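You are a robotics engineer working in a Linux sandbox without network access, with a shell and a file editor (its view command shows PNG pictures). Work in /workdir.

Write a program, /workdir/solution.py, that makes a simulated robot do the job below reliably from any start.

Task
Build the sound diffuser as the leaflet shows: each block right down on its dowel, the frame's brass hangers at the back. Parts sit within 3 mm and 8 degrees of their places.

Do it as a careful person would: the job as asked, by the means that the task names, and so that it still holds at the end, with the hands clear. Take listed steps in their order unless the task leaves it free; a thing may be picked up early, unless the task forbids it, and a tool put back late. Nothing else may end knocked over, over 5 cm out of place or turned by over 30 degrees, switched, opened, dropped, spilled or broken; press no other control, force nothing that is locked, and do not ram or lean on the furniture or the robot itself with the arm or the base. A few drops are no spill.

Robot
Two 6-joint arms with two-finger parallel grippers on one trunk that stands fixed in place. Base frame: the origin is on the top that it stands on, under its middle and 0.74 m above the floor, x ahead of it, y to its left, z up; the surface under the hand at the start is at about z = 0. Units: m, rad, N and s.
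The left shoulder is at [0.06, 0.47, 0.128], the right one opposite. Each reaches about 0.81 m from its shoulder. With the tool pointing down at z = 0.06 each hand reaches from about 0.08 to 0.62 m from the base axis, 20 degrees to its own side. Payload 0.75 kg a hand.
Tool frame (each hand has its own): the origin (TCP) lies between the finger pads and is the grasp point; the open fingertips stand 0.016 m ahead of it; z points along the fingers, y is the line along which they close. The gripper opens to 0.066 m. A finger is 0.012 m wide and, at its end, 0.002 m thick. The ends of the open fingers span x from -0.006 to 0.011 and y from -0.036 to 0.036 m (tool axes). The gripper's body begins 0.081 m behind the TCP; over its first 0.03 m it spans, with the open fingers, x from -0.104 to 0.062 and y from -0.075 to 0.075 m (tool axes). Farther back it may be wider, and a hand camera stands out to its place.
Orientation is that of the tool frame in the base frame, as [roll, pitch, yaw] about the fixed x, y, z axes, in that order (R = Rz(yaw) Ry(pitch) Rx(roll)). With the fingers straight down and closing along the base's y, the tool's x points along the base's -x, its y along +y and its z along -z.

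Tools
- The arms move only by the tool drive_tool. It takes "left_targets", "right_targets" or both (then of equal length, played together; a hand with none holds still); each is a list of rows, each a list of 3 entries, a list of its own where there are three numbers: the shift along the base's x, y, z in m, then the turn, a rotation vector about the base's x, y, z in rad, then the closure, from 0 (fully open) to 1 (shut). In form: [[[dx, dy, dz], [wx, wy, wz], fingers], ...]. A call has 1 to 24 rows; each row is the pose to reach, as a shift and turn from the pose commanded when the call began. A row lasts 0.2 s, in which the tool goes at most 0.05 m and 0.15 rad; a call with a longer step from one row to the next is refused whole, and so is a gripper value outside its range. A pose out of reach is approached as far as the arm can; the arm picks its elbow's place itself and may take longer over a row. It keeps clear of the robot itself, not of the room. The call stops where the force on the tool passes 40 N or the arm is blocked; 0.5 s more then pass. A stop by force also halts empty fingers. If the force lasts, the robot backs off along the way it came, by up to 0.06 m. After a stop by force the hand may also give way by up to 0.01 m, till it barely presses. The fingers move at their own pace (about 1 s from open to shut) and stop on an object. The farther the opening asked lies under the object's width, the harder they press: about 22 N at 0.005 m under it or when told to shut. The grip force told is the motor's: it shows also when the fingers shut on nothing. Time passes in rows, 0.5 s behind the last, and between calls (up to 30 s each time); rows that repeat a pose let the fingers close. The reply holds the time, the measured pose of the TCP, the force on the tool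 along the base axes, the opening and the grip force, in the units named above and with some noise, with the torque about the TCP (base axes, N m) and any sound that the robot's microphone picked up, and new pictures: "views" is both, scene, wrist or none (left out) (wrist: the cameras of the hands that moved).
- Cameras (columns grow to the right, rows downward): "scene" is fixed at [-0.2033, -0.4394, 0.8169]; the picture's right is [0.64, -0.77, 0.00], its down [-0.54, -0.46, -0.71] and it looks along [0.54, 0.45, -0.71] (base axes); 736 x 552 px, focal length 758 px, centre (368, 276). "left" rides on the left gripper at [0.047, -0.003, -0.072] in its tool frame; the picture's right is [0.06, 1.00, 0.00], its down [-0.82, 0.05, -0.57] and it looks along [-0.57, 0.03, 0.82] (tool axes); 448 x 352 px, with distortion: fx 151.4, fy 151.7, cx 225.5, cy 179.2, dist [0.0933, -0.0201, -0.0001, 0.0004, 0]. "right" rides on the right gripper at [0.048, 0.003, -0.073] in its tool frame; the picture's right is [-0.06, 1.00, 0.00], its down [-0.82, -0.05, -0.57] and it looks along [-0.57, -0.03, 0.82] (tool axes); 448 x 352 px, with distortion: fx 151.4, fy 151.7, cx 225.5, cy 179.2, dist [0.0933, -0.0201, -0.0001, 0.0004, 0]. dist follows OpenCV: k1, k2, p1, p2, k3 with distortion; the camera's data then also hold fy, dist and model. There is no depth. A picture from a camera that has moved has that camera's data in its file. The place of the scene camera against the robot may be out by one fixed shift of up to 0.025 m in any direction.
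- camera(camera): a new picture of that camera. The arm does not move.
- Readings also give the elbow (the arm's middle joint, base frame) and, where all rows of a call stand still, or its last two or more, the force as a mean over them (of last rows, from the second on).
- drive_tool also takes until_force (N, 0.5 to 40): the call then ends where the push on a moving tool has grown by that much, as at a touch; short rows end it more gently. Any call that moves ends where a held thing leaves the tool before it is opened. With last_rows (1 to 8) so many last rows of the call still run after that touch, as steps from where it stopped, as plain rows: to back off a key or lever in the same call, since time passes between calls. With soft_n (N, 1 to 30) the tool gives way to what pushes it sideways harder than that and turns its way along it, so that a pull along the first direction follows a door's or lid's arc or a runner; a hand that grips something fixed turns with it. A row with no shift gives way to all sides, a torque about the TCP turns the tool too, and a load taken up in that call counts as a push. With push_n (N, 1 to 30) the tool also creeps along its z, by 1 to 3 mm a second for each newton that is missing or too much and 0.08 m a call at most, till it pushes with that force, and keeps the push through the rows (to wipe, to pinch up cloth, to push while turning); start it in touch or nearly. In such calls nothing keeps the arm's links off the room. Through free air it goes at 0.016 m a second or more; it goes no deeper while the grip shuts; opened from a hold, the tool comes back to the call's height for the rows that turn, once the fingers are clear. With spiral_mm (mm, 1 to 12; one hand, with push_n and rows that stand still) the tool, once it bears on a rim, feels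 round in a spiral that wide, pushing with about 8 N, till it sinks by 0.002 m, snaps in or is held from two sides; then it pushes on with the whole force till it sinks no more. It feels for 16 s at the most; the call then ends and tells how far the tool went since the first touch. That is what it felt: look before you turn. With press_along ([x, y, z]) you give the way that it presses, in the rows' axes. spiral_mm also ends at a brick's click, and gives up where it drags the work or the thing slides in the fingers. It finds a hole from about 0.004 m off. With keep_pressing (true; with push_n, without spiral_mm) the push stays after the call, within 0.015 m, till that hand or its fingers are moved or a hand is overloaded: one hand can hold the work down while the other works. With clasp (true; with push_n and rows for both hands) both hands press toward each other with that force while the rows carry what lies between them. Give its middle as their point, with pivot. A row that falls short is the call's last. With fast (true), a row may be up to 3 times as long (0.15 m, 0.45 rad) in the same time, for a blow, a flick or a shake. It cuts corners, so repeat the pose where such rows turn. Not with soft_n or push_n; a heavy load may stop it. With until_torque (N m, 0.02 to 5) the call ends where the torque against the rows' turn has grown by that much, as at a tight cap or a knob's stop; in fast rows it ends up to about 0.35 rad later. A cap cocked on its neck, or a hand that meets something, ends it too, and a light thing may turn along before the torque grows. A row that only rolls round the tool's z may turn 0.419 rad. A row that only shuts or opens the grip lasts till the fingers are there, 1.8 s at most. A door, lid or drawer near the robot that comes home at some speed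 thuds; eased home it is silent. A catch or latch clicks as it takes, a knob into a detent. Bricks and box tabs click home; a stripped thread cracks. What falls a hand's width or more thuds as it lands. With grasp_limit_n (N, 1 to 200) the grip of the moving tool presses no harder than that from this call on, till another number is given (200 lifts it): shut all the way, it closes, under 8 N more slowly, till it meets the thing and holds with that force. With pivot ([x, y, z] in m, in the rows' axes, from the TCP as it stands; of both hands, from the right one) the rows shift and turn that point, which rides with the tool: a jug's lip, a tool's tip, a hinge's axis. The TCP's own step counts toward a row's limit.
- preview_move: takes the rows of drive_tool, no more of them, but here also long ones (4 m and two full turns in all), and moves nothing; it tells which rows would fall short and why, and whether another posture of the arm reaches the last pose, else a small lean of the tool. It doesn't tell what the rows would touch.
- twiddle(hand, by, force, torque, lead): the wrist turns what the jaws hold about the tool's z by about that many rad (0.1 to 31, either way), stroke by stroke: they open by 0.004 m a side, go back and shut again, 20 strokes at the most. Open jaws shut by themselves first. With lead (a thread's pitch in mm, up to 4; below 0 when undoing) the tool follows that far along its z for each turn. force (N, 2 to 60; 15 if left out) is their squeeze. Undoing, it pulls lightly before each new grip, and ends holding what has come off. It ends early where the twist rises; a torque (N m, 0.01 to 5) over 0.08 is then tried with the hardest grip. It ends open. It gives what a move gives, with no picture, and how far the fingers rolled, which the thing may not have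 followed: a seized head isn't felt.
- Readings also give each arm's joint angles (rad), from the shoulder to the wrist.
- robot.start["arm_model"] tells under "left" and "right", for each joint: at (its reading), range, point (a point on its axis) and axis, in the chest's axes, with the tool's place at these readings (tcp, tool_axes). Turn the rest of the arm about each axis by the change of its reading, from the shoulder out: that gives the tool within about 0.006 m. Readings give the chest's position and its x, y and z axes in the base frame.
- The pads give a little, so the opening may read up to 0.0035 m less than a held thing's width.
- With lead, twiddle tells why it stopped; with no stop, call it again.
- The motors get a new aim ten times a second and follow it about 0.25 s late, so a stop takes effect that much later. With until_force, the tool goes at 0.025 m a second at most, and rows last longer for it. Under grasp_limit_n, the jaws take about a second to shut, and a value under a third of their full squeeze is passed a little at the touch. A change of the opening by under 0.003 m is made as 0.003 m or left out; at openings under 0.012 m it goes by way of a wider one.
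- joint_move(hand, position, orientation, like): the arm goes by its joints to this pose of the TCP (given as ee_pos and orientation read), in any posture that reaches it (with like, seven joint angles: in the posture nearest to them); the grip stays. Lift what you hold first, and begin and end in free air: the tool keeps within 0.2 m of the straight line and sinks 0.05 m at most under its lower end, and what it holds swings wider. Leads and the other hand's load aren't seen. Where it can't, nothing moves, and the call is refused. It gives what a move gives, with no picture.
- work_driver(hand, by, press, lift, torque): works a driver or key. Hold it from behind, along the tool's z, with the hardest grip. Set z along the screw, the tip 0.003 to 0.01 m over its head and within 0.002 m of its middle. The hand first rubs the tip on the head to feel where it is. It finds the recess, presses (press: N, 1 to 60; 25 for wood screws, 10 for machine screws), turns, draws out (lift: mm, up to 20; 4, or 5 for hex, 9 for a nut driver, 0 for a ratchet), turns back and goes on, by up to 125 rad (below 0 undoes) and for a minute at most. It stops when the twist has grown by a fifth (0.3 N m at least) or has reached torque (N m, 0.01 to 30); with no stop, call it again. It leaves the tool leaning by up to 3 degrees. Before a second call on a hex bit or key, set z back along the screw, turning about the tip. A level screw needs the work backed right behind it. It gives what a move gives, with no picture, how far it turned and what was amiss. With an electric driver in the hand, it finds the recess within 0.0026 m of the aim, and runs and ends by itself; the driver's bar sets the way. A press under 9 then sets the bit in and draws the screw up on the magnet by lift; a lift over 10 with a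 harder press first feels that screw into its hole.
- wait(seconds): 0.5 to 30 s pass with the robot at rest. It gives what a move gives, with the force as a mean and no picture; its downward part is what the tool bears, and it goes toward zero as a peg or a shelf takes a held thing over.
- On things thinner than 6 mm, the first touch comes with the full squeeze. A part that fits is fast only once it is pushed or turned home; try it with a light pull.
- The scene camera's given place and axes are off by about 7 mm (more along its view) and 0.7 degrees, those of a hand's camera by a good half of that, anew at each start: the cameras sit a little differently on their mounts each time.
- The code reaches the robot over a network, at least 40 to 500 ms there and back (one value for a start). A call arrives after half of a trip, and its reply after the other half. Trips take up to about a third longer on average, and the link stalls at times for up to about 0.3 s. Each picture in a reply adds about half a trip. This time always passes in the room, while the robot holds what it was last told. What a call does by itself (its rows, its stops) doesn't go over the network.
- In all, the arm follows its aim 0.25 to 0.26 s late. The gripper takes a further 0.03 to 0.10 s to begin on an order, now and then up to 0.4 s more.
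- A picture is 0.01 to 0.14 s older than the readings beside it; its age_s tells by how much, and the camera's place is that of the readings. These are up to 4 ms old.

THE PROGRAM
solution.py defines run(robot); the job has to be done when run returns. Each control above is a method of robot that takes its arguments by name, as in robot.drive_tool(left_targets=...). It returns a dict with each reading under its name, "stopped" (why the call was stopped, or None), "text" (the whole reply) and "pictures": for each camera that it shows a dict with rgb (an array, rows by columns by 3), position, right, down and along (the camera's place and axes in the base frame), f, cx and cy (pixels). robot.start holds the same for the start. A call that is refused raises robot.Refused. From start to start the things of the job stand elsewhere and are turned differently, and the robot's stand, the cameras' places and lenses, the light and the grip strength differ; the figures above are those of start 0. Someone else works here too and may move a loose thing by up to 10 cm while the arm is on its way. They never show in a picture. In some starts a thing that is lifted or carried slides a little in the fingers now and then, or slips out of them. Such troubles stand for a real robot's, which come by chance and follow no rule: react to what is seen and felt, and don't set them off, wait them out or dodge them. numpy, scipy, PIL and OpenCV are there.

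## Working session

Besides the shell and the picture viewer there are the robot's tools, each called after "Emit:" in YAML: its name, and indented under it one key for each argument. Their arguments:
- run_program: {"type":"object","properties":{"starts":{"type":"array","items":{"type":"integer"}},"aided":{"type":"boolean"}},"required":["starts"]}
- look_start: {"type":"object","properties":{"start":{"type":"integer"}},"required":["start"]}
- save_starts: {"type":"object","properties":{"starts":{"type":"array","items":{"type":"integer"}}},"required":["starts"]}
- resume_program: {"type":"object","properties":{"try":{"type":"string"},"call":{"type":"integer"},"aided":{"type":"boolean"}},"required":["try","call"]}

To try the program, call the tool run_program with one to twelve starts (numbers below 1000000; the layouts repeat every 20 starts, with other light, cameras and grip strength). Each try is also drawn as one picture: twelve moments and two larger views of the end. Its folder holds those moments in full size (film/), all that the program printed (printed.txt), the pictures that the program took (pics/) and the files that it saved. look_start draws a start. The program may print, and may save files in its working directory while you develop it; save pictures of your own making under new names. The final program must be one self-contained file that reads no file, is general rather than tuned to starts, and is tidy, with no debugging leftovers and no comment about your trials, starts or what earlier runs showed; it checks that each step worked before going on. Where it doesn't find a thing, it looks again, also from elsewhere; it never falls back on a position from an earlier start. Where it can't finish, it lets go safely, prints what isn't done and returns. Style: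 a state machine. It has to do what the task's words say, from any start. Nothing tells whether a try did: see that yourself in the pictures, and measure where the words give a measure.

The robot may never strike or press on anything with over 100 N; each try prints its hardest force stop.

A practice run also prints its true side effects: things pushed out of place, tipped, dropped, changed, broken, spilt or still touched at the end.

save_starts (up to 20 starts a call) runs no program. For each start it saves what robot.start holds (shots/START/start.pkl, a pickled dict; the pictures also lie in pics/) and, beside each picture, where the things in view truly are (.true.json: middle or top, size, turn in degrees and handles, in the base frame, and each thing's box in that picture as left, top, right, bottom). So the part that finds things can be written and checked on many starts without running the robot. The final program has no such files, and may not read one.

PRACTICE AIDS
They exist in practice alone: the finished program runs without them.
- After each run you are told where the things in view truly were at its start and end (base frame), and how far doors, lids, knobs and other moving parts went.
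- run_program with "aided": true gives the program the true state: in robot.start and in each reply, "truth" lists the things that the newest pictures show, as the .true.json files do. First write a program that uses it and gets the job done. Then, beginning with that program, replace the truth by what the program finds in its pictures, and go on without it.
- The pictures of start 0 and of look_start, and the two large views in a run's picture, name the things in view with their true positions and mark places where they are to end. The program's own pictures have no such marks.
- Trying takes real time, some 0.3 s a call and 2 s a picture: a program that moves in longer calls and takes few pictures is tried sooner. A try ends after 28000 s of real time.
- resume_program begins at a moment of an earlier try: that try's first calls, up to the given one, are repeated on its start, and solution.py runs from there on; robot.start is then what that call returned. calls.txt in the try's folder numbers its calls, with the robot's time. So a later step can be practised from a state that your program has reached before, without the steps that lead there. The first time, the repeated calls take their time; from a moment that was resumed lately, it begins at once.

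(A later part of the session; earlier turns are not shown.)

```bash
cd /workdir && cat src/00_head.py src/10_things.py src/20_picture.py
```

```text
"""Builds the sound diffuser: eighteen blocks go on the dowels of a frame, shortest first.

The arms' readings are only roughly true, so all fine work is done by sight. Each picture of a hand
camera is matched against the edges of the frame, the blocks and the fingers, and one Kalman filter
keeps the places of the things together with the errors of the arms and of the cameras' mounts.
"""
import contextlib
import itertools

import cv2
import numpy as np
from scipy.spatial.transform import Rotation

# The kinds of block in the order of the leaflet's steps, and its view from above (back row first).
SHORT, MEDIUM, LONG, EXTRA = range(4)
NAMES = ("short", "medium", "long", "extra long")
LENGTHS = (0.030, 0.055, 0.080, 0.105)
LEAFLET = ((EXTRA, MEDIUM, LONG, SHORT, EXTRA, MEDIUM),
           (SHORT, LONG, EXTRA, MEDIUM, SHORT, LONG),
           (MEDIUM, EXTRA, SHORT, LONG, MEDIUM, SHORT))

# Colours: those of the four kinds (bare wood looks like a short block), then the frame's, then any.
WOOD, GREY, ANY = SHORT, 4, 5

# Sizes of the parts in m. The frame's x runs along its rows, its y towards the hangers.
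HALF, BEVEL = 0.019, 0.00015
PITCH = 0.0391
FRAME_OUTER = np.array([0.1299, 0.0711])
FRAME_INNER = np.array([0.1180, 0.0593])
FLOOR_Z, RIM_Z = 0.015, 0.025
DOWEL, DOWEL_RADIUS = 0.016, 0.0038
TRAY_Z = 0.004

# The outline of a finger in tool axes, y counted from its pad: knuckle, both corners of the tip, root.
FINGER = np.array([[0.0174, 0.0212, -0.0277], [0.0087, 0.0002, 0.0179],
                   [-0.0011, -0.0002, 0.0169], [-0.0243, 0.0063, -0.0453]])
PAD = np.array([0.003, 0.0, 0.008])     # the middle of the pads' touch on a block
FULL_OPENING = 0.066

DEG = np.pi / 180
UP = np.array([0.0, 0.0, 1.0])


# ---------------------------------------------------------------- poses

def turn(vector):
    """The rotation matrix of a rotation vector."""
    return cv2.Rodrigues(np.asarray(vector, float))[0]


def pose(rotation=None, place=None):
    matrix = np.eye(4)
    if rotation is not None:
        matrix[:3, :3] = rotation
    if place is not None:
        matrix[:3, 3] = place
    return matrix


def upright(x, y, z, yaw):
    return pose(turn(UP * yaw), (x, y, z))


def inverse(matrix):
    return pose(matrix[:3, :3].T, -matrix[:3, :3].T @ matrix[:3, 3])


def carry(matrix, points):
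    return points @ matrix[:3, :3].T + matrix[:3, 3]


def nudged(matrix, step):
    """The pose shifted by step[:3] and turned about its own origin by step[3:]."""
    return pose(turn(step[3:]) @ matrix[:3, :3], matrix[:3, 3] + step[:3])


def raised(matrix, height):
    return pose(None, UP * height) @ matrix


def gap(goal, matrix):
    """The step by which matrix has to be nudged to become goal."""
    spin = Rotation.from_matrix(goal[:3, :3] @ matrix[:3, :3].T).as_rotvec()
    return np.r_[goal[:3, 3] - matrix[:3, 3], spin]


def apart(first, second, lever):
    """How far two poses lie apart. A turn counts by what it moves the end of a lever."""
    step = gap(first, second)
    return max(length(step[:3]), length(step[3:]) * lever)


def yaw_of(matrix):
    return np.arctan2(matrix[1, 0] - matrix[0, 1], matrix[0, 0] + matrix[1, 1])


def tilt_of(matrix):
    return np.arccos(np.clip(matrix[2, 2], -1, 1))


def wrapped(angle, period=2 * np.pi):
    return (angle + period / 2) % period - period / 2


def length(vectors):
    return np.linalg.norm(vectors, axis=-1)


def pairs(items):
    return list(zip(items, items[1:]))


def unit(vectors):
    return vectors / (length(vectors)[..., None] + 1e-12)


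def spread(shift, spin):
    """Six standard deviations of a pose from those of its place and of its turn."""
    return np.r_[np.broadcast_to(shift, 3), np.broadcast_to(spin, 3)]


def twist_map(axes, origin):
    """Maps a step in these axes and about this origin to a step in base axes about the base's origin."""
    matrix = np.zeros((6, 6))
    matrix[:3, :3] = matrix[3:, 3:] = axes
    matrix[:3, 3:] = np.cross(origin, axes.T).T
    return matrix


# ---------------------------------------------------------------- the things

def along(start, end, count):
    """Points spread over a line, clear of its ends, and the line's direction at each."""
    start, end = np.asarray(start, float), np.asarray(end, float)
    shares = (np.arange(count)[:, None] + 1) / (count + 1)
    return start + shares * (end - start), np.tile(unit(end - start), (count, 1))


def box(half_x, half_y, bottom, top):
    return np.array([-half_x, -half_y, bottom]), np.array([half_x, half_y, top])


def lattice(*ranges):
    return np.array(list(itertools.product(*(np.linspace(*each) for each in ranges))))


def box_edges(low, high, spacing):
    """Points on the twelve edges of a box, with the edge's direction and its two faces' normals."""
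    points, directions, normals = [], [], []
    for axis in range(3):
        others = [other for other in range(3) if other != axis]
        count = max(3, round((high[axis] - low[axis]) / spacing))
        for signs in itertools.product((-1, 1), repeat=2):
            start, end = np.array(low), np.array(high)
            for other, sign in zip(others, signs):
                start[other] = end[other] = high[other] if sign > 0 else low[other]
            line = along(start, end, count)
            points.append(line[0])
            directions.append(line[1])
            normals.append(np.tile(np.eye(3)[others] * np.array(signs)[:, None], (count, 1, 1)))
    return np.vstack(points), np.vstack(directions), np.vstack(normals)


class Thing:
    """A rigid thing. Its pose is kept in the axes of its parent: the base (None), the frame or an arm."""

    def __init__(self):
        self.local = None       # None while its place is not known
        self.parent = None
        self.slot = None        # its six numbers in the filter
        self.match = None       # the share of its edges found in the last picture; None if out of view

    @property
    def pose(self):
        return self.local if self.parent is None else self.parent.pose @ self.local

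    @property
    def place(self):
        return self.pose[:3, 3]

    @property
    def parts(self):
        """The thing with all that sits in it."""
        return [self]

    def steps(self, sizes):
        """Three shifts and three turns of these sizes in the parent's axes. A held thing turns about the pads."""
        steps = np.diag(sizes)
        if isinstance(self.parent, Arm):
            steps[3:, :3] = np.cross(steps[3:, 3:], self.local[:3, 3] - PAD)
        return steps


class Fixture(Thing):
    """Something that only stands in the way."""
    colour = ANY

    def __init__(self, local, *boxes):
        super().__init__()
        self.local, self.boxes = local, boxes


class Block(Thing):
    """A block. Its origin is the mouth of its hole, and z runs up its length."""

    def __init__(self, kind):
        super().__init__()
        self.kind = self.colour = kind
        self.length = LENGTHS[kind]
        self.boxes = [box(HALF - BEVEL, HALF - BEVEL, BEVEL, self.length - BEVEL)]
        self.edges = box_edges(*self.boxes[0], 0.004)[:2]

    @property
    def middle(self):
        return carry(self.pose, UP * self.length / 2)

    def flipped(self, at):
        """The pose in which the block fills the same place with its ends swapped."""
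        return at @ pose(turn((np.pi, 0, 0)), UP * self.length)

    def marks(self):
        """Few points for a coarse search: on the edges, and on the faces with their normals and colours."""
        low, high = self.boxes[0]
        points, normals = [], []
        for axis, sign in itertools.product(range(3), (-1, 1)):
            for shares in itertools.product((0.2, 0.8), repeat=2):
                points.append(low + (high - low) * np.insert(shares, axis, (sign + 1) / 2))
                normals.append(np.eye(3)[axis] * sign)
        return box_edges(low, high, 0.016), (np.array(points), np.array(normals), np.full(len(points), self.kind))


CELLS = list(itertools.product(range(3), range(6)))


def cell_place(cell):
    """The foot of a cell's dowel in the frame's axes."""
    return np.array([(cell[1] - 2.5) * PITCH, (1 - cell[0]) * PITCH, FLOOR_Z])


def rectangle(half, z, spacing):
    corners = [(half[0] * x, half[1] * y, z) for x, y in ((-1, -1), (1, -1), (1, 1), (-1, 1), (-1, -1))]
    lines = [along(a, b, round(length(np.subtract(b, a)) / spacing)) for a, b in zip(corners, corners[1:])]
    return np.vstack([line[0] for line in lines]), np.vstack([line[1] for line in lines])


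class Frame(Thing):
    """The frame. Its origin lies on the table under the middle of the dowels."""
    colour = GREY

    def __init__(self):
        super().__init__()
        self.seated = {}
        (a, b), (c, d) = FRAME_OUTER, FRAME_INNER
        self.boxes = [(np.array(low), np.array(high)) for low, high in (
            ((-a, -b, 0), (a, b, FLOOR_Z)), ((-a, -b, 0), (a, -d, RIM_Z)), ((-a, d, 0), (a, b, RIM_Z)),
            ((-a, -b, 0), (-c, b, RIM_Z)), ((c, -b, 0), (a, b, RIM_Z)))]
        rings = [rectangle(half, z, 0.006) for half, z in (
            (FRAME_OUTER, RIM_Z), (FRAME_INNER, RIM_Z), (FRAME_INNER, FLOOR_Z))]
        self.edges = np.vstack([ring[0] for ring in rings]), np.vstack([ring[1] for ring in rings])
        angles = np.arange(32) * np.pi / 16
        circle = np.c_[np.cos(angles), np.sin(angles), 0 * angles]
        self.dowel = np.vstack([circle * DOWEL_RADIUS, circle * DOWEL_RADIUS + UP * (DOWEL - 0.0017),
                                circle * (DOWEL_RADIUS - 0.0007) + UP * DOWEL])

    @property
    def parts(self):
        return [self, *self.seated.values()]

    def marks(self):
        """Like a block's marks, and with the tops of the blocks that the frame holds."""
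        rings = [rectangle(FRAME_OUTER, RIM_Z, 0.015), rectangle(FRAME_INNER, RIM_Z, 0.02)]
        points = list(rectangle((FRAME_OUTER + FRAME_INNER) / 2, RIM_Z, 0.04)[0])
        colours = [GREY] * len(points)
        for cell in CELLS:
            foot, block = cell_place(cell), self.seated.get(cell)
            if block:
                ring = rectangle((HALF, HALF), block.length, 0.02)
                rings.append((ring[0] + foot, ring[1]))
                points += list(ring[0] * (0.6, 0.6, 1) + foot)
                colours += [block.kind] * len(ring[0])
            else:
                points += [foot + UP * (DOWEL - 0.002)] * 3 + [foot + (0.014, 0.014, 0)]
                colours += [WOOD] * 3 + [GREY]
        lines = np.vstack([ring[0] for ring in rings]), np.vstack([ring[1] for ring in rings])
        return ((*lines, np.tile(UP, (len(lines[0]), 2, 1))),
                (np.array(points), np.tile(UP, (len(points), 1)), np.array(colours)))


def cast(things, origin, targets):
    """Casts rays through the targets. Gives for each ray the share of the way to its first hit, the
    number of the thing that it hits (or -1) and a label of the face."""
    nearest = np.full(len(targets), np.inf)
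    owners = np.full(len(targets), -1)
    faces = np.zeros(len(targets), int)
    rays = targets - origin
    directions = unit(rays)
    for number, thing in enumerate(things):
        back = inverse(thing.pose)
        start = carry(back, origin)
        for low, high in thing.boxes:
            middle = ((low + high) / 2 - start) @ back[:3, :3]
            near = np.flatnonzero((directions @ middle) ** 2 > middle @ middle - length(high - low) ** 2 / 4)
            local = rays[near] @ back[:3, :3].T + 1e-12
            first, second = (low - start) / local, (high - start) / local
            entries = np.minimum(first, second)
            entry, axis = entries.max(1), entries.argmax(1)
            hit = (entry > 0) & (entry < np.maximum(first, second).min(1)) & (entry < nearest[near])
            near, entry, axis = near[hit], entry[hit], axis[hit]
            plane = np.where(start[axis] < low[axis], low[axis], high[axis])
            nearest[near], owners[near] = entry, number
            faces[near] = (number + 1) * 100000 + axis * 10000 + np.round(plane * 1e4).astype(int)
    return nearest, owners, faces


def distance(points, at, boxes):
    """The least distance of the points from boxes that are given in the axes of a pose; below 0 inside."""
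    low, high = np.transpose(boxes, (1, 0, 2))
    beyond = abs(carry(inverse(at), points)[:, None] - (low + high) / 2) - (high - low) / 2
    return (length(np.maximum(beyond, 0)) + np.minimum(beyond.max(-1), 0)).min()


# ---------------------------------------------------------------- pictures

def within(value, low, high, softness):
    """1 between the bounds, falling softly to 0 outside them."""
    return np.clip(1 - np.maximum(low - value, value - high) / softness, 0, 1)


def table_colour(rgb):
    """The colour of the bare table in a picture that shows much of it."""
    pixels = cv2.blur(rgb.astype(np.float32), (3, 3)).reshape(-1, 3) + 4
    red, blue = np.log(pixels[:, 0] / pixels[:, 1]), np.log(pixels[:, 2] / pixels[:, 1])
    bright = (pixels[:, 1] > np.percentile(pixels[:, 1], 60)) & (red > -0.1) & (red < 0.4) & (blue > -0.75)
    return np.median(pixels[bright & (blue < np.percentile(blue[bright], 70))], axis=0)


class Picture:
    """A hand camera's picture with its lens, its edge strengths and a map of each colour."""

    def __init__(self, data, table):
        raw = data["rgb"].astype(np.float32)
        self.rgb = cv2.GaussianBlur(raw, (0, 0), 0.6)
        self.size = np.array(raw.shape[1::-1])
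        self.focal = np.array([data["f"], data.get("fy", data["f"])])
        self.centre = np.array([data["cx"], data["cy"]])
        self.lens = np.array(data.get("dist", np.zeros(5)))
        smooth = cv2.GaussianBlur(raw, (0, 0), 1.0) + 4
        relative = np.log(smooth / table)
        red, blue = relative[..., 0] - relative[..., 1], relative[..., 2] - relative[..., 1]
        value = np.exp(relative[..., 1])
        shade = np.maximum(0, 0.65 - value)     # bare wood is warmer in the shade
        self.colours = np.dstack([
            within(red, -0.07, 0.09 + 0.45 * shade, 0.06) * within(blue, -0.32, 0.02, 0.07)
            * within(value, 0.2, 9, 0.1),
            within(red, 0.26, 2, 0.1) * within(blue, -2, -0.2, 0.14),
            within(red, -3, -0.4, 0.15),
            within(red, 0.08, 0.5, 0.08) * within(blue, -0.2, 0.2, 0.12) * within(value, 0, 0.6, 0.15),
            within(red, -0.25, 0.02, 0.06) * within(blue, 0.1, 0.5, 0.07),
            np.ones_like(red)]).astype(np.float32)
        self.scale = (np.sqrt(cv2.GaussianBlur(raw.mean(2), (0, 0), 2.5) + 10) * 1.2).astype(np.float32)
        self.table = within(red, -0.07, 0.09, 0.06) * within(blue, -0.3, 0.04, 0.07) * within(value, 0.35, 9, 0.1)
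        self.brass = within(red, -0.02, 0.3, 0.08) * within(blue, -3, -0.45, 0.15)
        self.paper = within(red, -0.25, 0.0, 0.06) * within(blue, 0.1, 0.5, 0.07) * within(value, 0.6, 9, 0.1)
        self.edge_maps = {}
        self.covered = np.zeros(raw.shape[:2], np.uint8)
        self.camera = np.eye(4)

    def project(self, points):
        """The pixels of points in base axes, and whether they lie in the picture."""
        local = (points - self.camera[:3, 3]) @ self.camera[:3, :3]
        depth = np.maximum(local[..., 2], 1e-4)
        x, y = local[..., 0] / depth, local[..., 1] / depth
        square = np.minimum(x * x + y * y, 3.2)
        k1, k2, p1, p2, k3 = self.lens
        radial = 1 + square * (k1 + square * (k2 + square * k3))
        pixels = np.stack([x * radial + 2 * p1 * x * y + p2 * (square + 2 * x * x),
                           y * radial + p1 * (square + 2 * y * y) + 2 * p2 * x * y], -1) * self.focal + self.centre
        return pixels, (square < 3.2) & (pixels > 3).all(-1) & (pixels < self.size - 4).all(-1)

    def at(self, image, pixels, *channel):
        """The values of a map at the nearest pixels."""
        index = (np.clip(pixels, 0, self.size - 1) + 0.5).astype(int)
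        return image[(index[..., 1], index[..., 0], *channel)]

    def across(self, points, directions):
        """For points on edges: pixel, whether it is in view, and the edge's normal in the picture."""
        pixels, inside = self.project(points)
        tangents = unit(self.project(points + directions * 1e-4)[0] - pixels)
        return pixels, inside, np.stack([-tangents[..., 1], tangents[..., 0]], -1)

    def peaks(self, pixels, normals, reach):
        """Looks across edges. Gives for each the offsets (px) and the strengths (0 to 1) of the steps."""
        offsets = np.arange(-np.ceil(reach) - 2, np.ceil(reach) + 2.1, 0.5)
        line = pixels[:, None] + offsets[:, None] * normals[:, None]
        sideways = (normals[:, ::-1] * (1, -1))[:, None]
        profile = sum(cv2.remap(self.rgb, (line + k * sideways).astype(np.float32), None, cv2.INTER_LINEAR,
                                borderMode=cv2.BORDER_REPLICATE) for k in (-1, 0, 1)) / 3
        step = length(profile[:, 4:] + profile[:, 3:-1] - profile[:, 1:-3] - profile[:, :-4]) / 2
        before, here, after = step[:, :-2], step[:, 1:-1], step[:, 2:]
        fine = np.clip(0.25 * (before - after) / (before - 2 * here + after - 1e-6), -0.3, 0.3)
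        contrast = here / self.at(self.scale, line[:, 3:-3])
        strength = np.where((here > before) & (here >= after), contrast ** 3 / (contrast ** 3 + 0.8), 0)
        return offsets[3:-3] + fine, strength

    def strength(self, pixels, normals, blur):
        """How much of an edge with the given normal there is near each pixel (0 to 1)."""
        if blur not in self.edge_maps:
            dx, dy = (cv2.Sobel(self.rgb, -1, *order) / self.scale[..., None] / 4 for order in ((1, 0), (0, 1)))
            xx, yy, xy = (dx * dx).sum(2), (dy * dy).sum(2), (dx * dy).sum(2)
            tensor = np.dstack([xx - yy, 2 * xy]) / (xx + yy + 1)[..., None]
            self.edge_maps[blur] = cv2.GaussianBlur(tensor, (0, 0), blur) * blur
        tensor, x, y = self.at(self.edge_maps[blur], pixels), normals[..., 0], normals[..., 1]
        return np.clip(1.6 * (tensor[..., 0] * (x * x - y * y) + tensor[..., 1] * 2 * x * y), 0, 1)

    def spots(self):
        """The pixels of small spots that are lighter and warmer than what lies round them."""
        warmth = np.log(self.rgb + 4) @ np.array([2, 0, -1], np.float32)
        peak = cv2.GaussianBlur(warmth, (0, 0), 1.5) - cv2.medianBlur(cv2.GaussianBlur(warmth, (0, 0), 4.0), 5)
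        return np.argwhere((peak == cv2.dilate(peak, np.ones((9, 9)))) & (peak > 0.05))[:, ::-1]

    def cover(self, outline):
        """Marks what lies behind an outline of points in base axes as hidden."""
        points = np.vstack([np.linspace(a, b, 12) for a, b in zip(outline, outline[1:])])
        pixels, inside = self.project(points)
        pixels = pixels[inside]
        side = 0 if pixels[0, 0] < self.centre[0] else self.size[0]
        bottom = self.size[1]
        polygon = np.vstack([(side, pixels[0, 1]), pixels, (pixels[-1, 0], bottom), (side, bottom)])
        cv2.fillPoly(self.covered, [polygon.round().astype(np.int32)], 1)
        cv2.polylines(self.covered, [polygon.round().astype(np.int32)], True, 1, 9)


class Edges:
    """Points on the visible edges of one thing, and the steps in the picture near each."""

    def __init__(self, thing, picture, points, pixels, normals, sides):
        self.thing, self.pixels, self.normals, self.sides = thing, pixels, normals, sides
        slopes = np.stack([((picture.project(points + axis * 1e-5)[0] - pixels) * normals).sum(1) * 1e5
                           for axis in np.eye(3)], -1)
        self.rows = np.c_[slopes, np.cross(points, slopes)]
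        self.middle = points.mean(0)
        self.offsets = self.strengths = self.motion = self.doubt = None

    def measure(self, picture, reach):
        self.offsets, self.strengths = picture.peaks(self.pixels, self.normals, reach)
        for sign, colours in zip((-1, 1), self.sides):
            beside = self.pixels[:, None] + (self.offsets + 2.2 * sign)[..., None] * self.normals[:, None]
            self.strengths = self.strengths * (0.3 + 0.7 * picture.at(picture.colours, beside, colours[:, None]))

    def nearest(self, expected, width):
        """The mean offset of the steps near the expected offsets, and how sure each is (0 to 1)."""
        weights = self.strengths * np.exp(-0.5 * ((self.offsets - expected[:, None]) / width[:, None]) ** 2)
        total = weights.sum(1)
        return (weights * self.offsets).sum(1) / (total + 1e-9), total / (total + 0.15)

    def match(self):
        """The share of the points that lie on a step of the right colours."""
        return np.minimum(1, 2.5 * (self.strengths * (abs(self.offsets) < 1.0)).max(1)).mean()


def plain_edges(thing, things, picture, held):
    """The points on a thing's edges that the picture should show, clear of all other edges."""
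    eye = picture.camera[:3, 3]
    points, directions = carry(thing.pose, thing.edges[0]), thing.edges[1] @ thing.pose[:3, :3].T
    pixels, keep, normals = picture.across(points, directions)
    keep &= length(np.cross(unit(points - eye), directions)) > 0.12
    if not held:
        keep &= picture.at(picture.covered, pixels) == 0
    points, directions, pixels, normals = points[keep], directions[keep], pixels[keep], normals[keep]
    sideways = unit(np.cross(points - eye, directions)) * 1e-4
    sideways /= ((picture.project(points + sideways)[0] - pixels) * normals).sum(1)[:, None]
    targets = points + np.array([-2.6, -0.05, 0.05, 2.6])[:, None, None] * sideways
    shares, owners, faces = (part.reshape(4, -1) for part in cast(things, eye, targets.reshape(-1, 3)))
    keep = ((faces[0] == faces[1]) & (faces[2] == faces[3]) & (faces[1] != faces[2])
            & (abs(shares[1:3].min(0) - 1) < 0.01) & (owners[1:3] == things.index(thing)).any(0))
    colours = np.array([other.colour for other in things] + [ANY])
    return points[keep], pixels[keep], normals[keep], colours[owners[1:3, keep]]


def dowel_edges(frame, things, picture):
    """The points on the outlines of the free dowels that the picture should show."""
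    feet = np.array([cell_place(cell) for cell in CELLS])
    points = carry(frame.pose, feet[:, None] + frame.dowel)
    pixels, inside = picture.project(points)
    lean = pixels[:, -32:].mean(1) - pixels[:, :32].mean(1)
    angles = np.arctan2(lean[:, 1], lean[:, 0])[:, None] + np.arange(8) * np.pi / 4
    normals = np.stack([np.cos(angles), np.sin(angles)], -1)
    index = np.arange(len(feet))[:, None], np.einsum("dkc,dvc->dkv", normals, pixels).argmax(2)
    points, pixels, normals = points[index].reshape(-1, 3), pixels[index].reshape(-1, 2), normals.reshape(-1, 2)
    keep = inside[index].ravel() & (picture.at(picture.covered, pixels) == 0)
    keep &= cast(things, picture.camera[:3, 3], points)[0] > 0.995
    return points[keep], pixels[keep], normals[keep], np.tile([[WOOD], [ANY]], keep.sum())


def finger_outlines(opening, points=FINGER):
    """The outlines of both fingers in tool axes."""
    return [(points + (0, opening / 2, 0)) * (1, sign, 1) for sign in (-1, 1)]


def finger_lines(arm):
    """Points on the outlines of an arm's fingers, and the outline's direction at each, in base axes."""
    lines = [along(outline[k], outline[k + 1], count) for outline in finger_outlines(arm.opening)
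             for k, count in enumerate((16, 3, 20))]
    points, directions = (np.vstack(part) for part in zip(*lines))
    return carry(arm.pose, points), directions @ arm.pose[:3, :3].T


def finger_edges(arm, picture):
    points, directions = finger_lines(arm)
    pixels, keep, normals = picture.across(points, directions)
    return points[keep], pixels[keep], normals[keep], np.full((2, keep.sum()), ANY)
```

```bash
cd /workdir && cat src/30_arm.py src/40_filter.py
```

```text
# ---------------------------------------------------------------- the arms

JOINTS = [0, 1, 3, 4, 5, 6]     # of the seven readings, those that move
# What is expected of the numbers behind the joints' trailing (see Arm.trailing), and their standard deviations.
TRAIL = np.r_[np.zeros(6), (2.3, 2.5, 4.5, 2.2, 2.8, 2.2), (23, 5), (48, 10, 50, 30), (0, 0, -5, 0, 0, 0)] * 1e-3
TRAIL_DOUBT = np.r_[np.full(6, 6), (1, 2, 2, 1, 1, 1), (8, 8), (20, 30, 25, 35), (3, 3, 4, 10, 10, 10)] * 1e-3
SCATTER = spread(0.0006, 0.002)     # how far from its command the tool happens to land
IDLE = np.array([0.0007, 0.001, 0.001, 0.0012, 0.001, 0.0025])  # smaller turns of a joint are left out
DOWN = np.diag([-1.0, 1.0, -1.0])
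WRIST = 0.2                     # from the wrist to the TCP
FOLDED, REACH = 0.175, 0.594    # from the shoulder to the wrist: the least, and short of a straight elbow


def pointing(yaw, lean):
    """The tool pointing down, but leaning so that its camera goes down and outwards."""
    return turn(UP * yaw) @ turn((0, -lean, 0)) @ DOWN


def wrist_of(tool):
    return tool[:3, 3] - WRIST * tool[:3, 2]


class Arm:
    """One arm: its chain, its readings, and what the filter has learnt of their errors."""
    parent = None

    def __init__(self, name, start):
        self.name = name
        model, chest = start["arm_model"][name], np.array(start["chest position"])
        self.zero = np.array(model["at"])[JOINTS]
        self.limits = np.array(model["range"])[JOINTS] + (0.1, -0.1)
        self.limits[3], self.limits[4, 0] = (-2.5, 2.5), 0.14       # the wrist must not flip over
        self.dead_ends = []             # places of the wrist at which the arm has got no further
        self.points = np.array(model["point"])[JOINTS] + chest
        self.axes = unit(np.array(model["axis"])[JOINTS])
        self.home = pose(Rotation.from_matrix(np.array(model["tool_axes"]).T).as_matrix(), model["tcp"] + chest)
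        self.shoulder = self.points[1]
        self.side = np.sign(self.shoulder[1])
        self.bound = abs(self.shoulder[1]) + 0.06       # how far out to its side the elbow may go
        self.errors = np.zeros(9)       # six offsets of the joints, and the sag of three under their load
        self.slack = np.zeros(6)        # what these leave unexplained near the present pose
        self.mount = None               # the camera in tool axes
        self.table = None               # the table's colour to this camera
        self.slots = None
        self.registered = False         # whether its camera has seen the frame
        self.joints = self.zero
        self.opening = FULL_OPENING
        self.force = np.zeros(3)
        self.pose = np.eye(4)
        self.read(start)
        self.command = self.chain(self.joints)[0]       # the pose that the robot was last told
        if length(gap(pose(DOWN), self.command)[3:]) < 0.08:
            self.command[:3, :3] = DOWN
        self.closure = 0.0
        self.trail, self.trail_covariance = TRAIL, np.diag(TRAIL_DOUBT ** 2)
        self.heading = np.zeros(6)      # the way that each joint went last; 0 if it was left idle
        self.way = None                 # the postures at which the last move began and was to end

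    def chain(self, joints):
        """The tool's pose as the joints' readings give it, and how it changes with each joint."""
        link, axes, points = np.eye(4), [], []
        for axis, point, angle in zip(self.axes, self.points, joints - self.zero):
            axes.append(link[:3, :3] @ axis)
            points.append(carry(link, point))
            rotation = turn(axis * angle)
            link = link @ pose(rotation, point - rotation @ point)
        tool = link @ self.home
        return tool, np.r_[np.cross(axes, tool[:3, 3] - points).T, np.transpose(axes)]

    def loads(self, joints):
        """Maps the errors to the joints: each has an offset, and three sag with their lever."""
        levers = self.chain(joints)[1][2]
        return np.c_[np.eye(6), np.diag(levers)[:, [1, 2, 4]]]

    def true_chain(self, joints):
        """The tool's true pose at these readings, and how it changes with each joint."""
        tool, jacobian = self.chain(joints + self.loads(joints) @ self.errors)
        return nudged(tool, self.slack), jacobian

    def solve(self, goal, joints, chain):
        """The joints near the given ones at which a chain puts the tool at the goal, or None."""
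        for _ in range(25):
            tool, jacobian = chain(joints)
            step = gap(goal, tool)
            if abs(step).max() < 2e-6:
                return joints
            change = np.linalg.solve(jacobian.T @ jacobian + 1e-6 * np.eye(6), jacobian.T @ step)
            joints = joints + change * min(1, 0.5 / abs(change).max())
        return None

    def stretch(self, goal):
        """How far the wrist is from the shoulder with the tool at the goal."""
        return length(wrist_of(goal) - self.shoulder)

    def elbow_out(self, joints):
        """How far out to the arm's side its elbow is."""
        rotation = turn(self.axes[0] * (joints - self.zero)[0]) @ turn(self.axes[1] * (joints - self.zero)[1])
        return (self.shoulder + rotation @ (self.points[2] - self.shoulder))[1] * self.side

    def posture(self, goal, joints=None):
        """The readings at which the tool truly is at the goal, elbow up, or None if it can't get there."""
        if self.stretch(goal) > REACH:
            return None
        bound = self.bound if joints is None else max(self.bound, self.elbow_out(joints))
        if joints is None:
            bearings = [np.arctan2(*(wrist_of(tool) - self.shoulder)[1::-1]) for tool in (self.home, goal)]
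            swing = bearings[1] - bearings[0]
            roll = yaw_of(goal @ pose(self.home[:3, :3].T)) - swing
            joints = np.array([self.zero[0] + swing * np.sign(self.axes[0, 2]), 0.2, 1.4, 0.0, 1.5,
                               wrapped(self.zero[5] + roll * np.sign(self.axes[5, 2]))]).clip(*self.limits.T)
        low, high = np.minimum(self.limits[:, 0], joints), np.maximum(self.limits[:, 1], joints)
        joints = self.solve(goal, joints, self.true_chain)
        if joints is None or (joints < low).any() or (joints > high).any():
            return None
        return joints if self.elbow_out(joints) <= bound else None

    def line(self, goal, joints):
        """The postures on a straight way from the given one to the goal, or None."""
        start, path = self.true_chain(joints)[0], [joints]
        step = gap(goal, start)
        count = int(length(step[:3]) / 0.015 + length(step[3:]) / 0.2) + 1
        for share in np.arange(1, count + 1) / count:
            path.append(self.posture(nudged(start, step * share), path[-1]))
            if path[-1] is None:
                return None

    def cramped(self, path, margin):
        """Whether a path of postures is missing, or comes within a margin of where the wrist would flip over."""
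        return path is None or min(self.limits[3, 1] - abs(path[:, 3]).max(),
                                   path[:, 4].min() - self.limits[4, 0]) < margin

    def mark_dead_end(self):
        self.dead_ends.append(wrist_of(self.pose))

    def shuns(self, *tools):
        """Whether one of these poses is near a dead end."""
        return any(length(wrist_of(tool) - place) < 0.045 for tool in tools for place in self.dead_ends)

    def traces(self, goals):
        """Whether the tool can go straight from each of the goals to the next."""
        path = [self.posture(goals[0])]
        for goal in goals[1:]:
            path = None if path is None or path[-1] is None else self.line(goal, path[-1])
        return path is not None

    def trailing(self, joints, heading):
        """Maps the trail's numbers to how far each joint stays behind its command: a fixed part, friction,
        more friction and sag with the joint's lever, and an offset of the commanded pose as a whole."""
        tool, jacobian = self.chain(joints)
        levers, offset = np.diag(jacobian[2]), np.linalg.pinv(jacobian, 1e-3)
        return np.c_[np.eye(6), np.diag(heading), (abs(levers) * heading)[:, 1:3], levers[:, 1:5],
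                     offset[:, :3], offset[:, 3:] @ tool[:3, :3]]

    def command_for(self, joints, heading=np.zeros(6)):
        """The command that takes the arm to a posture; with no heading it holds it there without a push."""
        return self.chain(joints + self.trailing(joints, heading) @ self.trail)[0]

    def commands(self, path, speed):
        """The poses to command row by row along a path of postures. The arm starts and ends gently, and
        each joint is led by as much as it trails."""
        tools = [self.chain(joints)[0] for joints in path]
        times = np.r_[0, np.cumsum([apart(a, b, 0.3) for a, b in pairs(tools)])] / speed
        count = int(times[-1] + min(2.0, np.sqrt(3 * times[-1]))) + 1
        paces = np.minimum(np.minimum(np.arange(count), np.arange(count)[::-1]) + 1, 3)
        before, poses, idle = path[0], [], np.ptp(path, axis=0) < IDLE
        path, self.heading = np.where(idle, path[0], path), np.zeros(6)
        for time in np.cumsum(paces) / paces.sum() * times[-1]:
            joints = np.array([np.interp(time, times, column) for column in path.T])
            moved = abs(joints - before) > 4e-4
            self.heading = np.where(moved, np.sign(joints - before), self.heading)
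            before = np.where(moved, joints, before)
            poses.append(self.command_for(joints, self.heading))
        return poses

    def doubt_command(self):
        """Allows for the robot's commanded pose having come apart from the one kept here."""
        self.trail_covariance[-6:, -6:] += np.diag(spread(0.008, 0.02) ** 2)

    def halted(self):
        """Takes in that the robot has given up its command and holds the arm where it is."""
        self.command = self.command_for(self.joints)
        self.doubt_command()

    def miss(self):
        """How far from its aim the last move has ended."""
        return apart(self.chain(self.way[1])[0], self.chain(self.joints)[0], WRIST)

    def learn_trail(self):
        """Learns how the joints trail from where the last move has ended. It must have ended freely."""
        start, goal = self.way
        way, moved = length(goal - start), self.heading != 0
        if self.miss() > 0.008:
            self.doubt_command()
        self.trail_covariance[:6, :6] += np.eye(6) * min(0.002, 0.002 * way) ** 2
        landing = np.linalg.pinv(self.chain(goal)[1], 1e-3) * SCATTER
        noise = (landing @ landing.T + np.eye(6) * min(0.003, 0.001 + 0.004 * way) ** 2)[np.ix_(moved, moved)]
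        rows = self.trailing(goal, self.heading)[moved]
        gain = self.trail_covariance @ rows.T @ np.linalg.inv(rows @ self.trail_covariance @ rows.T + noise)
        self.trail = self.trail + gain @ np.clip((goal - self.joints)[moved], -0.08, 0.08)
        self.trail_covariance -= gain @ rows @ self.trail_covariance

    def read(self, reply):
        told = pose(Rotation.from_euler("xyz", reply[self.name + "_orientation"]).as_matrix(),
                    reply[self.name + "_ee_pos"])
        coarse = np.array(reply[self.name + "_joint angles"])[JOINTS]
        tool, jacobian = self.chain(coarse)
        weights = 1 / spread(1e-4, 6e-4)
        self.joints = coarse + np.linalg.lstsq(np.r_[jacobian * weights[:, None], np.eye(6) / 1e-3],
                                               np.r_[gap(told, tool) * weights, np.zeros(6)], rcond=None)[0]
        self.opening = reply[self.name + "_opening"]
        self.force = np.array(reply[self.name + "_contact_force"])
        if self.mount is None:
            data = reply["pictures"][self.name]
            axes = Rotation.from_matrix(np.array([data["right"], data["down"], data["along"]]).T).as_matrix()
            self.mount = inverse(told) @ pose(axes, data["position"])
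        self.refresh()

    def refresh(self):
        self.pose = self.true_chain(self.joints)[0]

    @property
    def camera(self):
        return self.pose @ self.mount


# ---------------------------------------------------------------- the filter

SLACK = spread(0.0011, 0.2 * DEG)
SURE = 0.62                     # a thing is where it is thought to be if that share of its edges shows


def agreement(found):
    """The share of all these edges' points that the picture shows. Very few points count for less."""
    counts = np.array([len(edges.rows) for edges in found])
    return counts @ [edges.match() for edges in found] / max(counts.sum(), 20)


class Model:
    """All that is known of the arms and the things, with one covariance of its errors."""

    def __init__(self, arms):
        self.arms = arms
        self.frame = Frame()
        self.blocks = [Block(kind) for row in LEAFLET for kind in row]
        self.fixtures = [Fixture(pose(), box(0.05, 0.05, 0, 0.12), box(0.03, 0.03, 0, 0.3))] + [
            Fixture(upright(*arm.shoulder[:2], 0, 0), box(0.1, 0.1, 0, 0.02), box(0.055, 0.055, 0, 0.17))
            for arm in arms]
        self.covariance = np.zeros((0, 0))
        for thing in [self.frame] + self.blocks:
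            thing.slot = self.new_slot(np.zeros(6))
        for arm in arms:
            view = arm.mount[:3, 2]
            arm.slots = self.new_slot([0.025] * 6 + [0.02] * 3), self.new_slot(SLACK), self.new_slot(
                spread(0.003, 0.4 * DEG))
            shift = arm.slots[2][:3]
            self.covariance[np.ix_(shift, shift)] += np.outer(view, view) * 0.007 ** 2

    @property
    def things(self):
        """The things whose place is known."""
        return [thing for thing in [self.frame] + self.blocks if thing.local is not None]

    @property
    def lost(self):
        return [block for block in self.blocks if block.local is None]

    @property
    def loose(self):
        """The blocks that are known to be neither in the frame nor in a hand."""
        return [block for block in self.blocks if block.local is not None and block.parent is None]

    def new_slot(self, deviations):
        count = len(self.covariance)
        self.covariance = np.pad(self.covariance, (0, len(deviations)))
        slot = np.arange(count, len(self.covariance))
        self.covariance[slot, slot] = np.square(deviations)
        return slot

    def put(self, thing, parent, local, deviations):
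        """Enters a thing at a pose in its parent's axes, and forgets what was known of it."""
        self.covariance[thing.slot] = 0
        self.covariance[:, thing.slot] = 0
        self.covariance[thing.slot, thing.slot] = np.square(deviations)
        thing.parent, thing.local = parent, local

    def seat(self, block, cell, at):
        """Enters a block as sitting in a cell of the frame, at a pose in base axes."""
        self.put(block, self.frame, inverse(self.frame.pose) @ at, spread(0.001, 1 * DEG))
        self.frame.seated[cell] = block

    def lose(self, block):
        self.put(block, None, None, np.zeros(6))
        self.frame.seated = {cell: other for cell, other in self.frame.seated.items() if other is not block}

    def loosen(self, thing, deviations):
        steps = thing.steps(deviations)
        self.covariance[np.ix_(thing.slot, thing.slot)] += steps.T @ steps

    def read(self, reply):
        """Takes the arms' new readings. The slack fades with the way that an arm has gone."""
        for arm in self.arms:
            before = arm.pose
            arm.read(reply)
            way = gap(arm.pose, before)
            kept = np.exp(-length(way[:3]) / 0.25 - length(way[3:]) / 2.0)
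            slot = arm.slots[1]
            arm.slack = arm.slack * kept
            self.covariance[slot] *= kept
            self.covariance[:, slot] *= kept
            self.covariance[slot, slot] += (1 - kept ** 2) * SLACK ** 2
            arm.refresh()

    def motion(self, item):
        """Maps a change of the filter's numbers to the step of an arm's tool or of a thing."""
        matrix = np.zeros((6, len(self.covariance)))
        if isinstance(item, Arm):
            about = twist_map(np.eye(3), item.pose[:3, 3])
            matrix[:, item.slots[0]] = about @ item.true_chain(item.joints)[1] @ item.loads(item.joints)
            matrix[:, item.slots[1]] = about
        elif item.parent is None:
            matrix[:, item.slot] = twist_map(np.eye(3), item.place)
        else:
            matrix = self.motion(item.parent)
            matrix[:, item.slot] = twist_map(item.parent.pose[:3, :3], item.place)
        return matrix

    def saved(self):
        return ([(arm.errors, arm.slack, arm.mount) for arm in self.arms],
                [(thing.parent, thing.local) for thing in [self.frame] + self.blocks], self.covariance.copy())

    def restore(self, saved, change=None):
        """Sets all estimates to saved ones, plus a change of the filter's numbers."""
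        if change is None:
            change = np.zeros(len(self.covariance))
        for arm, (errors, slack, mount) in zip(self.arms, saved[0]):
            arm.errors, arm.slack = errors + change[arm.slots[0]], slack + change[arm.slots[1]]
            arm.mount = nudged(mount, change[arm.slots[2]])
            arm.refresh()
        for thing, (parent, local) in zip([self.frame] + self.blocks, saved[1]):
            thing.parent, thing.local = parent, None if local is None else nudged(local, change[thing.slot])
        self.covariance = saved[2].copy()

    def aim(self, arm, picture):
        """Gives the picture its camera's pose and marks what the hand hides."""
        picture.camera = arm.camera
        picture.covered[:] = 0
        picture.covered[-45:] = 1
        for outline in finger_outlines(arm.opening, np.vstack([FINGER[0] + (0, 0.05, 0), FINGER])):
            picture.cover(carry(arm.pose, outline))

    def seeing(self, arm):
        """Like motion, for the arm's camera."""
        matrix = self.motion(arm)
        matrix[:, arm.slots[2]] = twist_map(arm.pose[:3, :3], arm.camera[:3, 3])
        return matrix

    def sight(self, arm, thing, seen):
        """Takes in that a search has seen a thing at a pose, as the camera's present place would have it."""
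        corners = np.array(list(itertools.product(*zip(*thing.boxes[0]))))
        rays = unit(carry(inverse(arm.camera) @ seen, corners))
        saved, change = self.saved(), np.zeros(len(self.covariance))
        for _ in range(4):
            points = carry(thing.pose, corners)
            offsets = points - arm.camera[:3, 3]
            rows = np.vstack([(np.eye(3) - np.outer(unit(offset), unit(offset))) / length(offset)
                              @ np.c_[np.eye(3), np.cross(np.eye(3), point).T]
                              for offset, point in zip(offsets, points)]) @ (self.motion(thing) - self.seeing(arm))
            gains = [np.linalg.solve(rows @ self.covariance @ rows.T + noise ** 2 * np.eye(len(rows)),
                                     rows @ self.covariance).T for noise in (0.004, 0.025)]
            change = gains[0] @ ((rays @ arm.camera[:3, :3].T - unit(offsets)).ravel() + rows @ change)
            self.restore(saved, change)
        self.covariance = self.covariance - gains[1] @ rows @ self.covariance

    def edges(self, arm, picture, subjects):
        """The edges that the picture should show of the subjects: things, or the arm for its fingers."""
        self.aim(arm, picture)
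        things, found, seeing = self.things, [], self.seeing(arm)
        for subject in subjects:
            if subject is arm:
                parts = finger_edges(arm, picture)
            else:
                parts = plain_edges(subject, things, picture, subject.parent is arm)
            if subject is self.frame:
                more = dowel_edges(subject, things, picture)
                parts = [np.concatenate(pair, axis) for pair, axis in zip(zip(parts, more), (0, 0, 0, 1))]
            if len(parts[0]) >= 8:
                edges = Edges(subject, picture, *parts)
                edges.motion = self.motion(subject) - seeing
                rows = edges.rows @ edges.motion
                edges.doubt = np.sqrt(((rows @ self.covariance) * rows).sum(1))
                found.append(edges)
        return found

    def measured(self, arm, picture, subjects):
        """The subjects' edges with the steps that the picture shows right at them."""
        found = self.edges(arm, picture, subjects)
        for edges in found:
            edges.measure(picture, 2)
        return found

    def support(self, arm, picture, thing):
        """How much the picture speaks for a thing's pose: edge points that show count for it, others against."""
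        return sum(len(edges.rows) * (edges.match() - 0.4) for edges in self.measured(arm, picture, thing.parts))

    def fit(self, arm, picture, subjects, widest=6.0):
        """Moves the estimates till the subjects' edges lie on the picture's. The search across the edges
        narrows from their uncertainty to under a pixel. Gives the edges and the new covariance."""
        saved, count = self.saved(), len(self.covariance)
        change, gain = np.zeros(count), np.eye(count)
        for narrowing in ((1.3, 1.0, 0.75), (0.55, 0.4, 0.3), (0.2, 0.1, 0.0)):
            found, drawn = self.edges(arm, picture, subjects), change
            for edges in found:
                edges.doubt = np.minimum(edges.doubt, widest)
                edges.measure(picture, 2.5 + 2.5 * narrowing[0] * edges.doubt.max())
            for share in narrowing:
                information, pull = np.zeros((count, count)), np.zeros(count)
                for edges in found:
                    expected = edges.rows @ (edges.motion @ (change - drawn))
                    width = np.hypot(0.6, share * edges.doubt)
                    offsets, sure = edges.nearest(expected, width)
                    weighted = edges.rows.T * (sure / (0.8 * width) ** 2)
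                    own = weighted @ edges.rows
                    about = twist_map(np.eye(3), edges.middle)
                    damping = np.linalg.inv(np.eye(6) + own @ about * spread(0.00012, 0.08 * DEG) ** 2 @ about.T)
                    information += edges.motion.T @ damping @ own @ edges.motion
                    pull += edges.motion.T @ damping @ weighted @ (offsets - expected)
                gain = np.linalg.inv(np.eye(count) + self.covariance @ information)
                change = gain @ self.covariance @ (information @ change + pull)
            self.restore(saved, change)
        covariance = gain @ self.covariance
        return self.measured(arm, picture, subjects), (covariance + covariance.T) / 2

    def confirm(self, arm, picture, thing, widest):
        """Fits one thing alone, with all that sits in it. Gives the share of its edges that the picture shows."""
        found, self.covariance = self.fit(arm, picture, [arm] if thing is arm else thing.parts, widest)
        return agreement(found)

    def watch(self, arm, picture):
        """Takes in a picture. Things that it does not show where they should be are left as they were."""
        subjects = [thing for thing in self.things if thing.parent in (None, self.frame, arm)]
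        if arm.opening > 0.045 and not any(thing.parent is arm for thing in subjects):
            subjects.append(arm)
        tries, saved = [], self.saved()
        for looseness in (0, 3):
            self.restore(saved)
            self.covariance[arm.slots[1], arm.slots[1]] += (looseness * SLACK) ** 2
            before = self.saved()
            found, covariance = self.fit(arm, picture, subjects)
            share = agreement([edges for edges in found if arm not in (edges.thing, edges.thing.parent)])
            tries.append((share - 0.03 * looseness, before, self.saved(), found, covariance))
            if share > 0.7:
                break
        _, before, after, found, covariance = max(tries, key=lambda each: each[0])
        self.restore(after)
        framed = [edges for edges in found if self.frame in (edges.thing, edges.thing.parent)]
        amiss = [edges for edges in found if edges.match() < 0.45 or edges in framed and agreement(framed) < 0.55]
        if amiss:
            self.restore(before)
            found, covariance = self.fit(arm, picture, [edges.thing for edges in found if edges not in amiss])
        self.covariance = covariance
        for thing in self.things:
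            thing.match = None
        for edges in found + amiss:
            if edges.thing is not arm and len(edges.rows) >= 12:
                edges.thing.match = edges.match()
        self.frame.match = agreement(framed) if sum(len(edges.rows) for edges in framed) >= 40 else None
        return found + amiss
```

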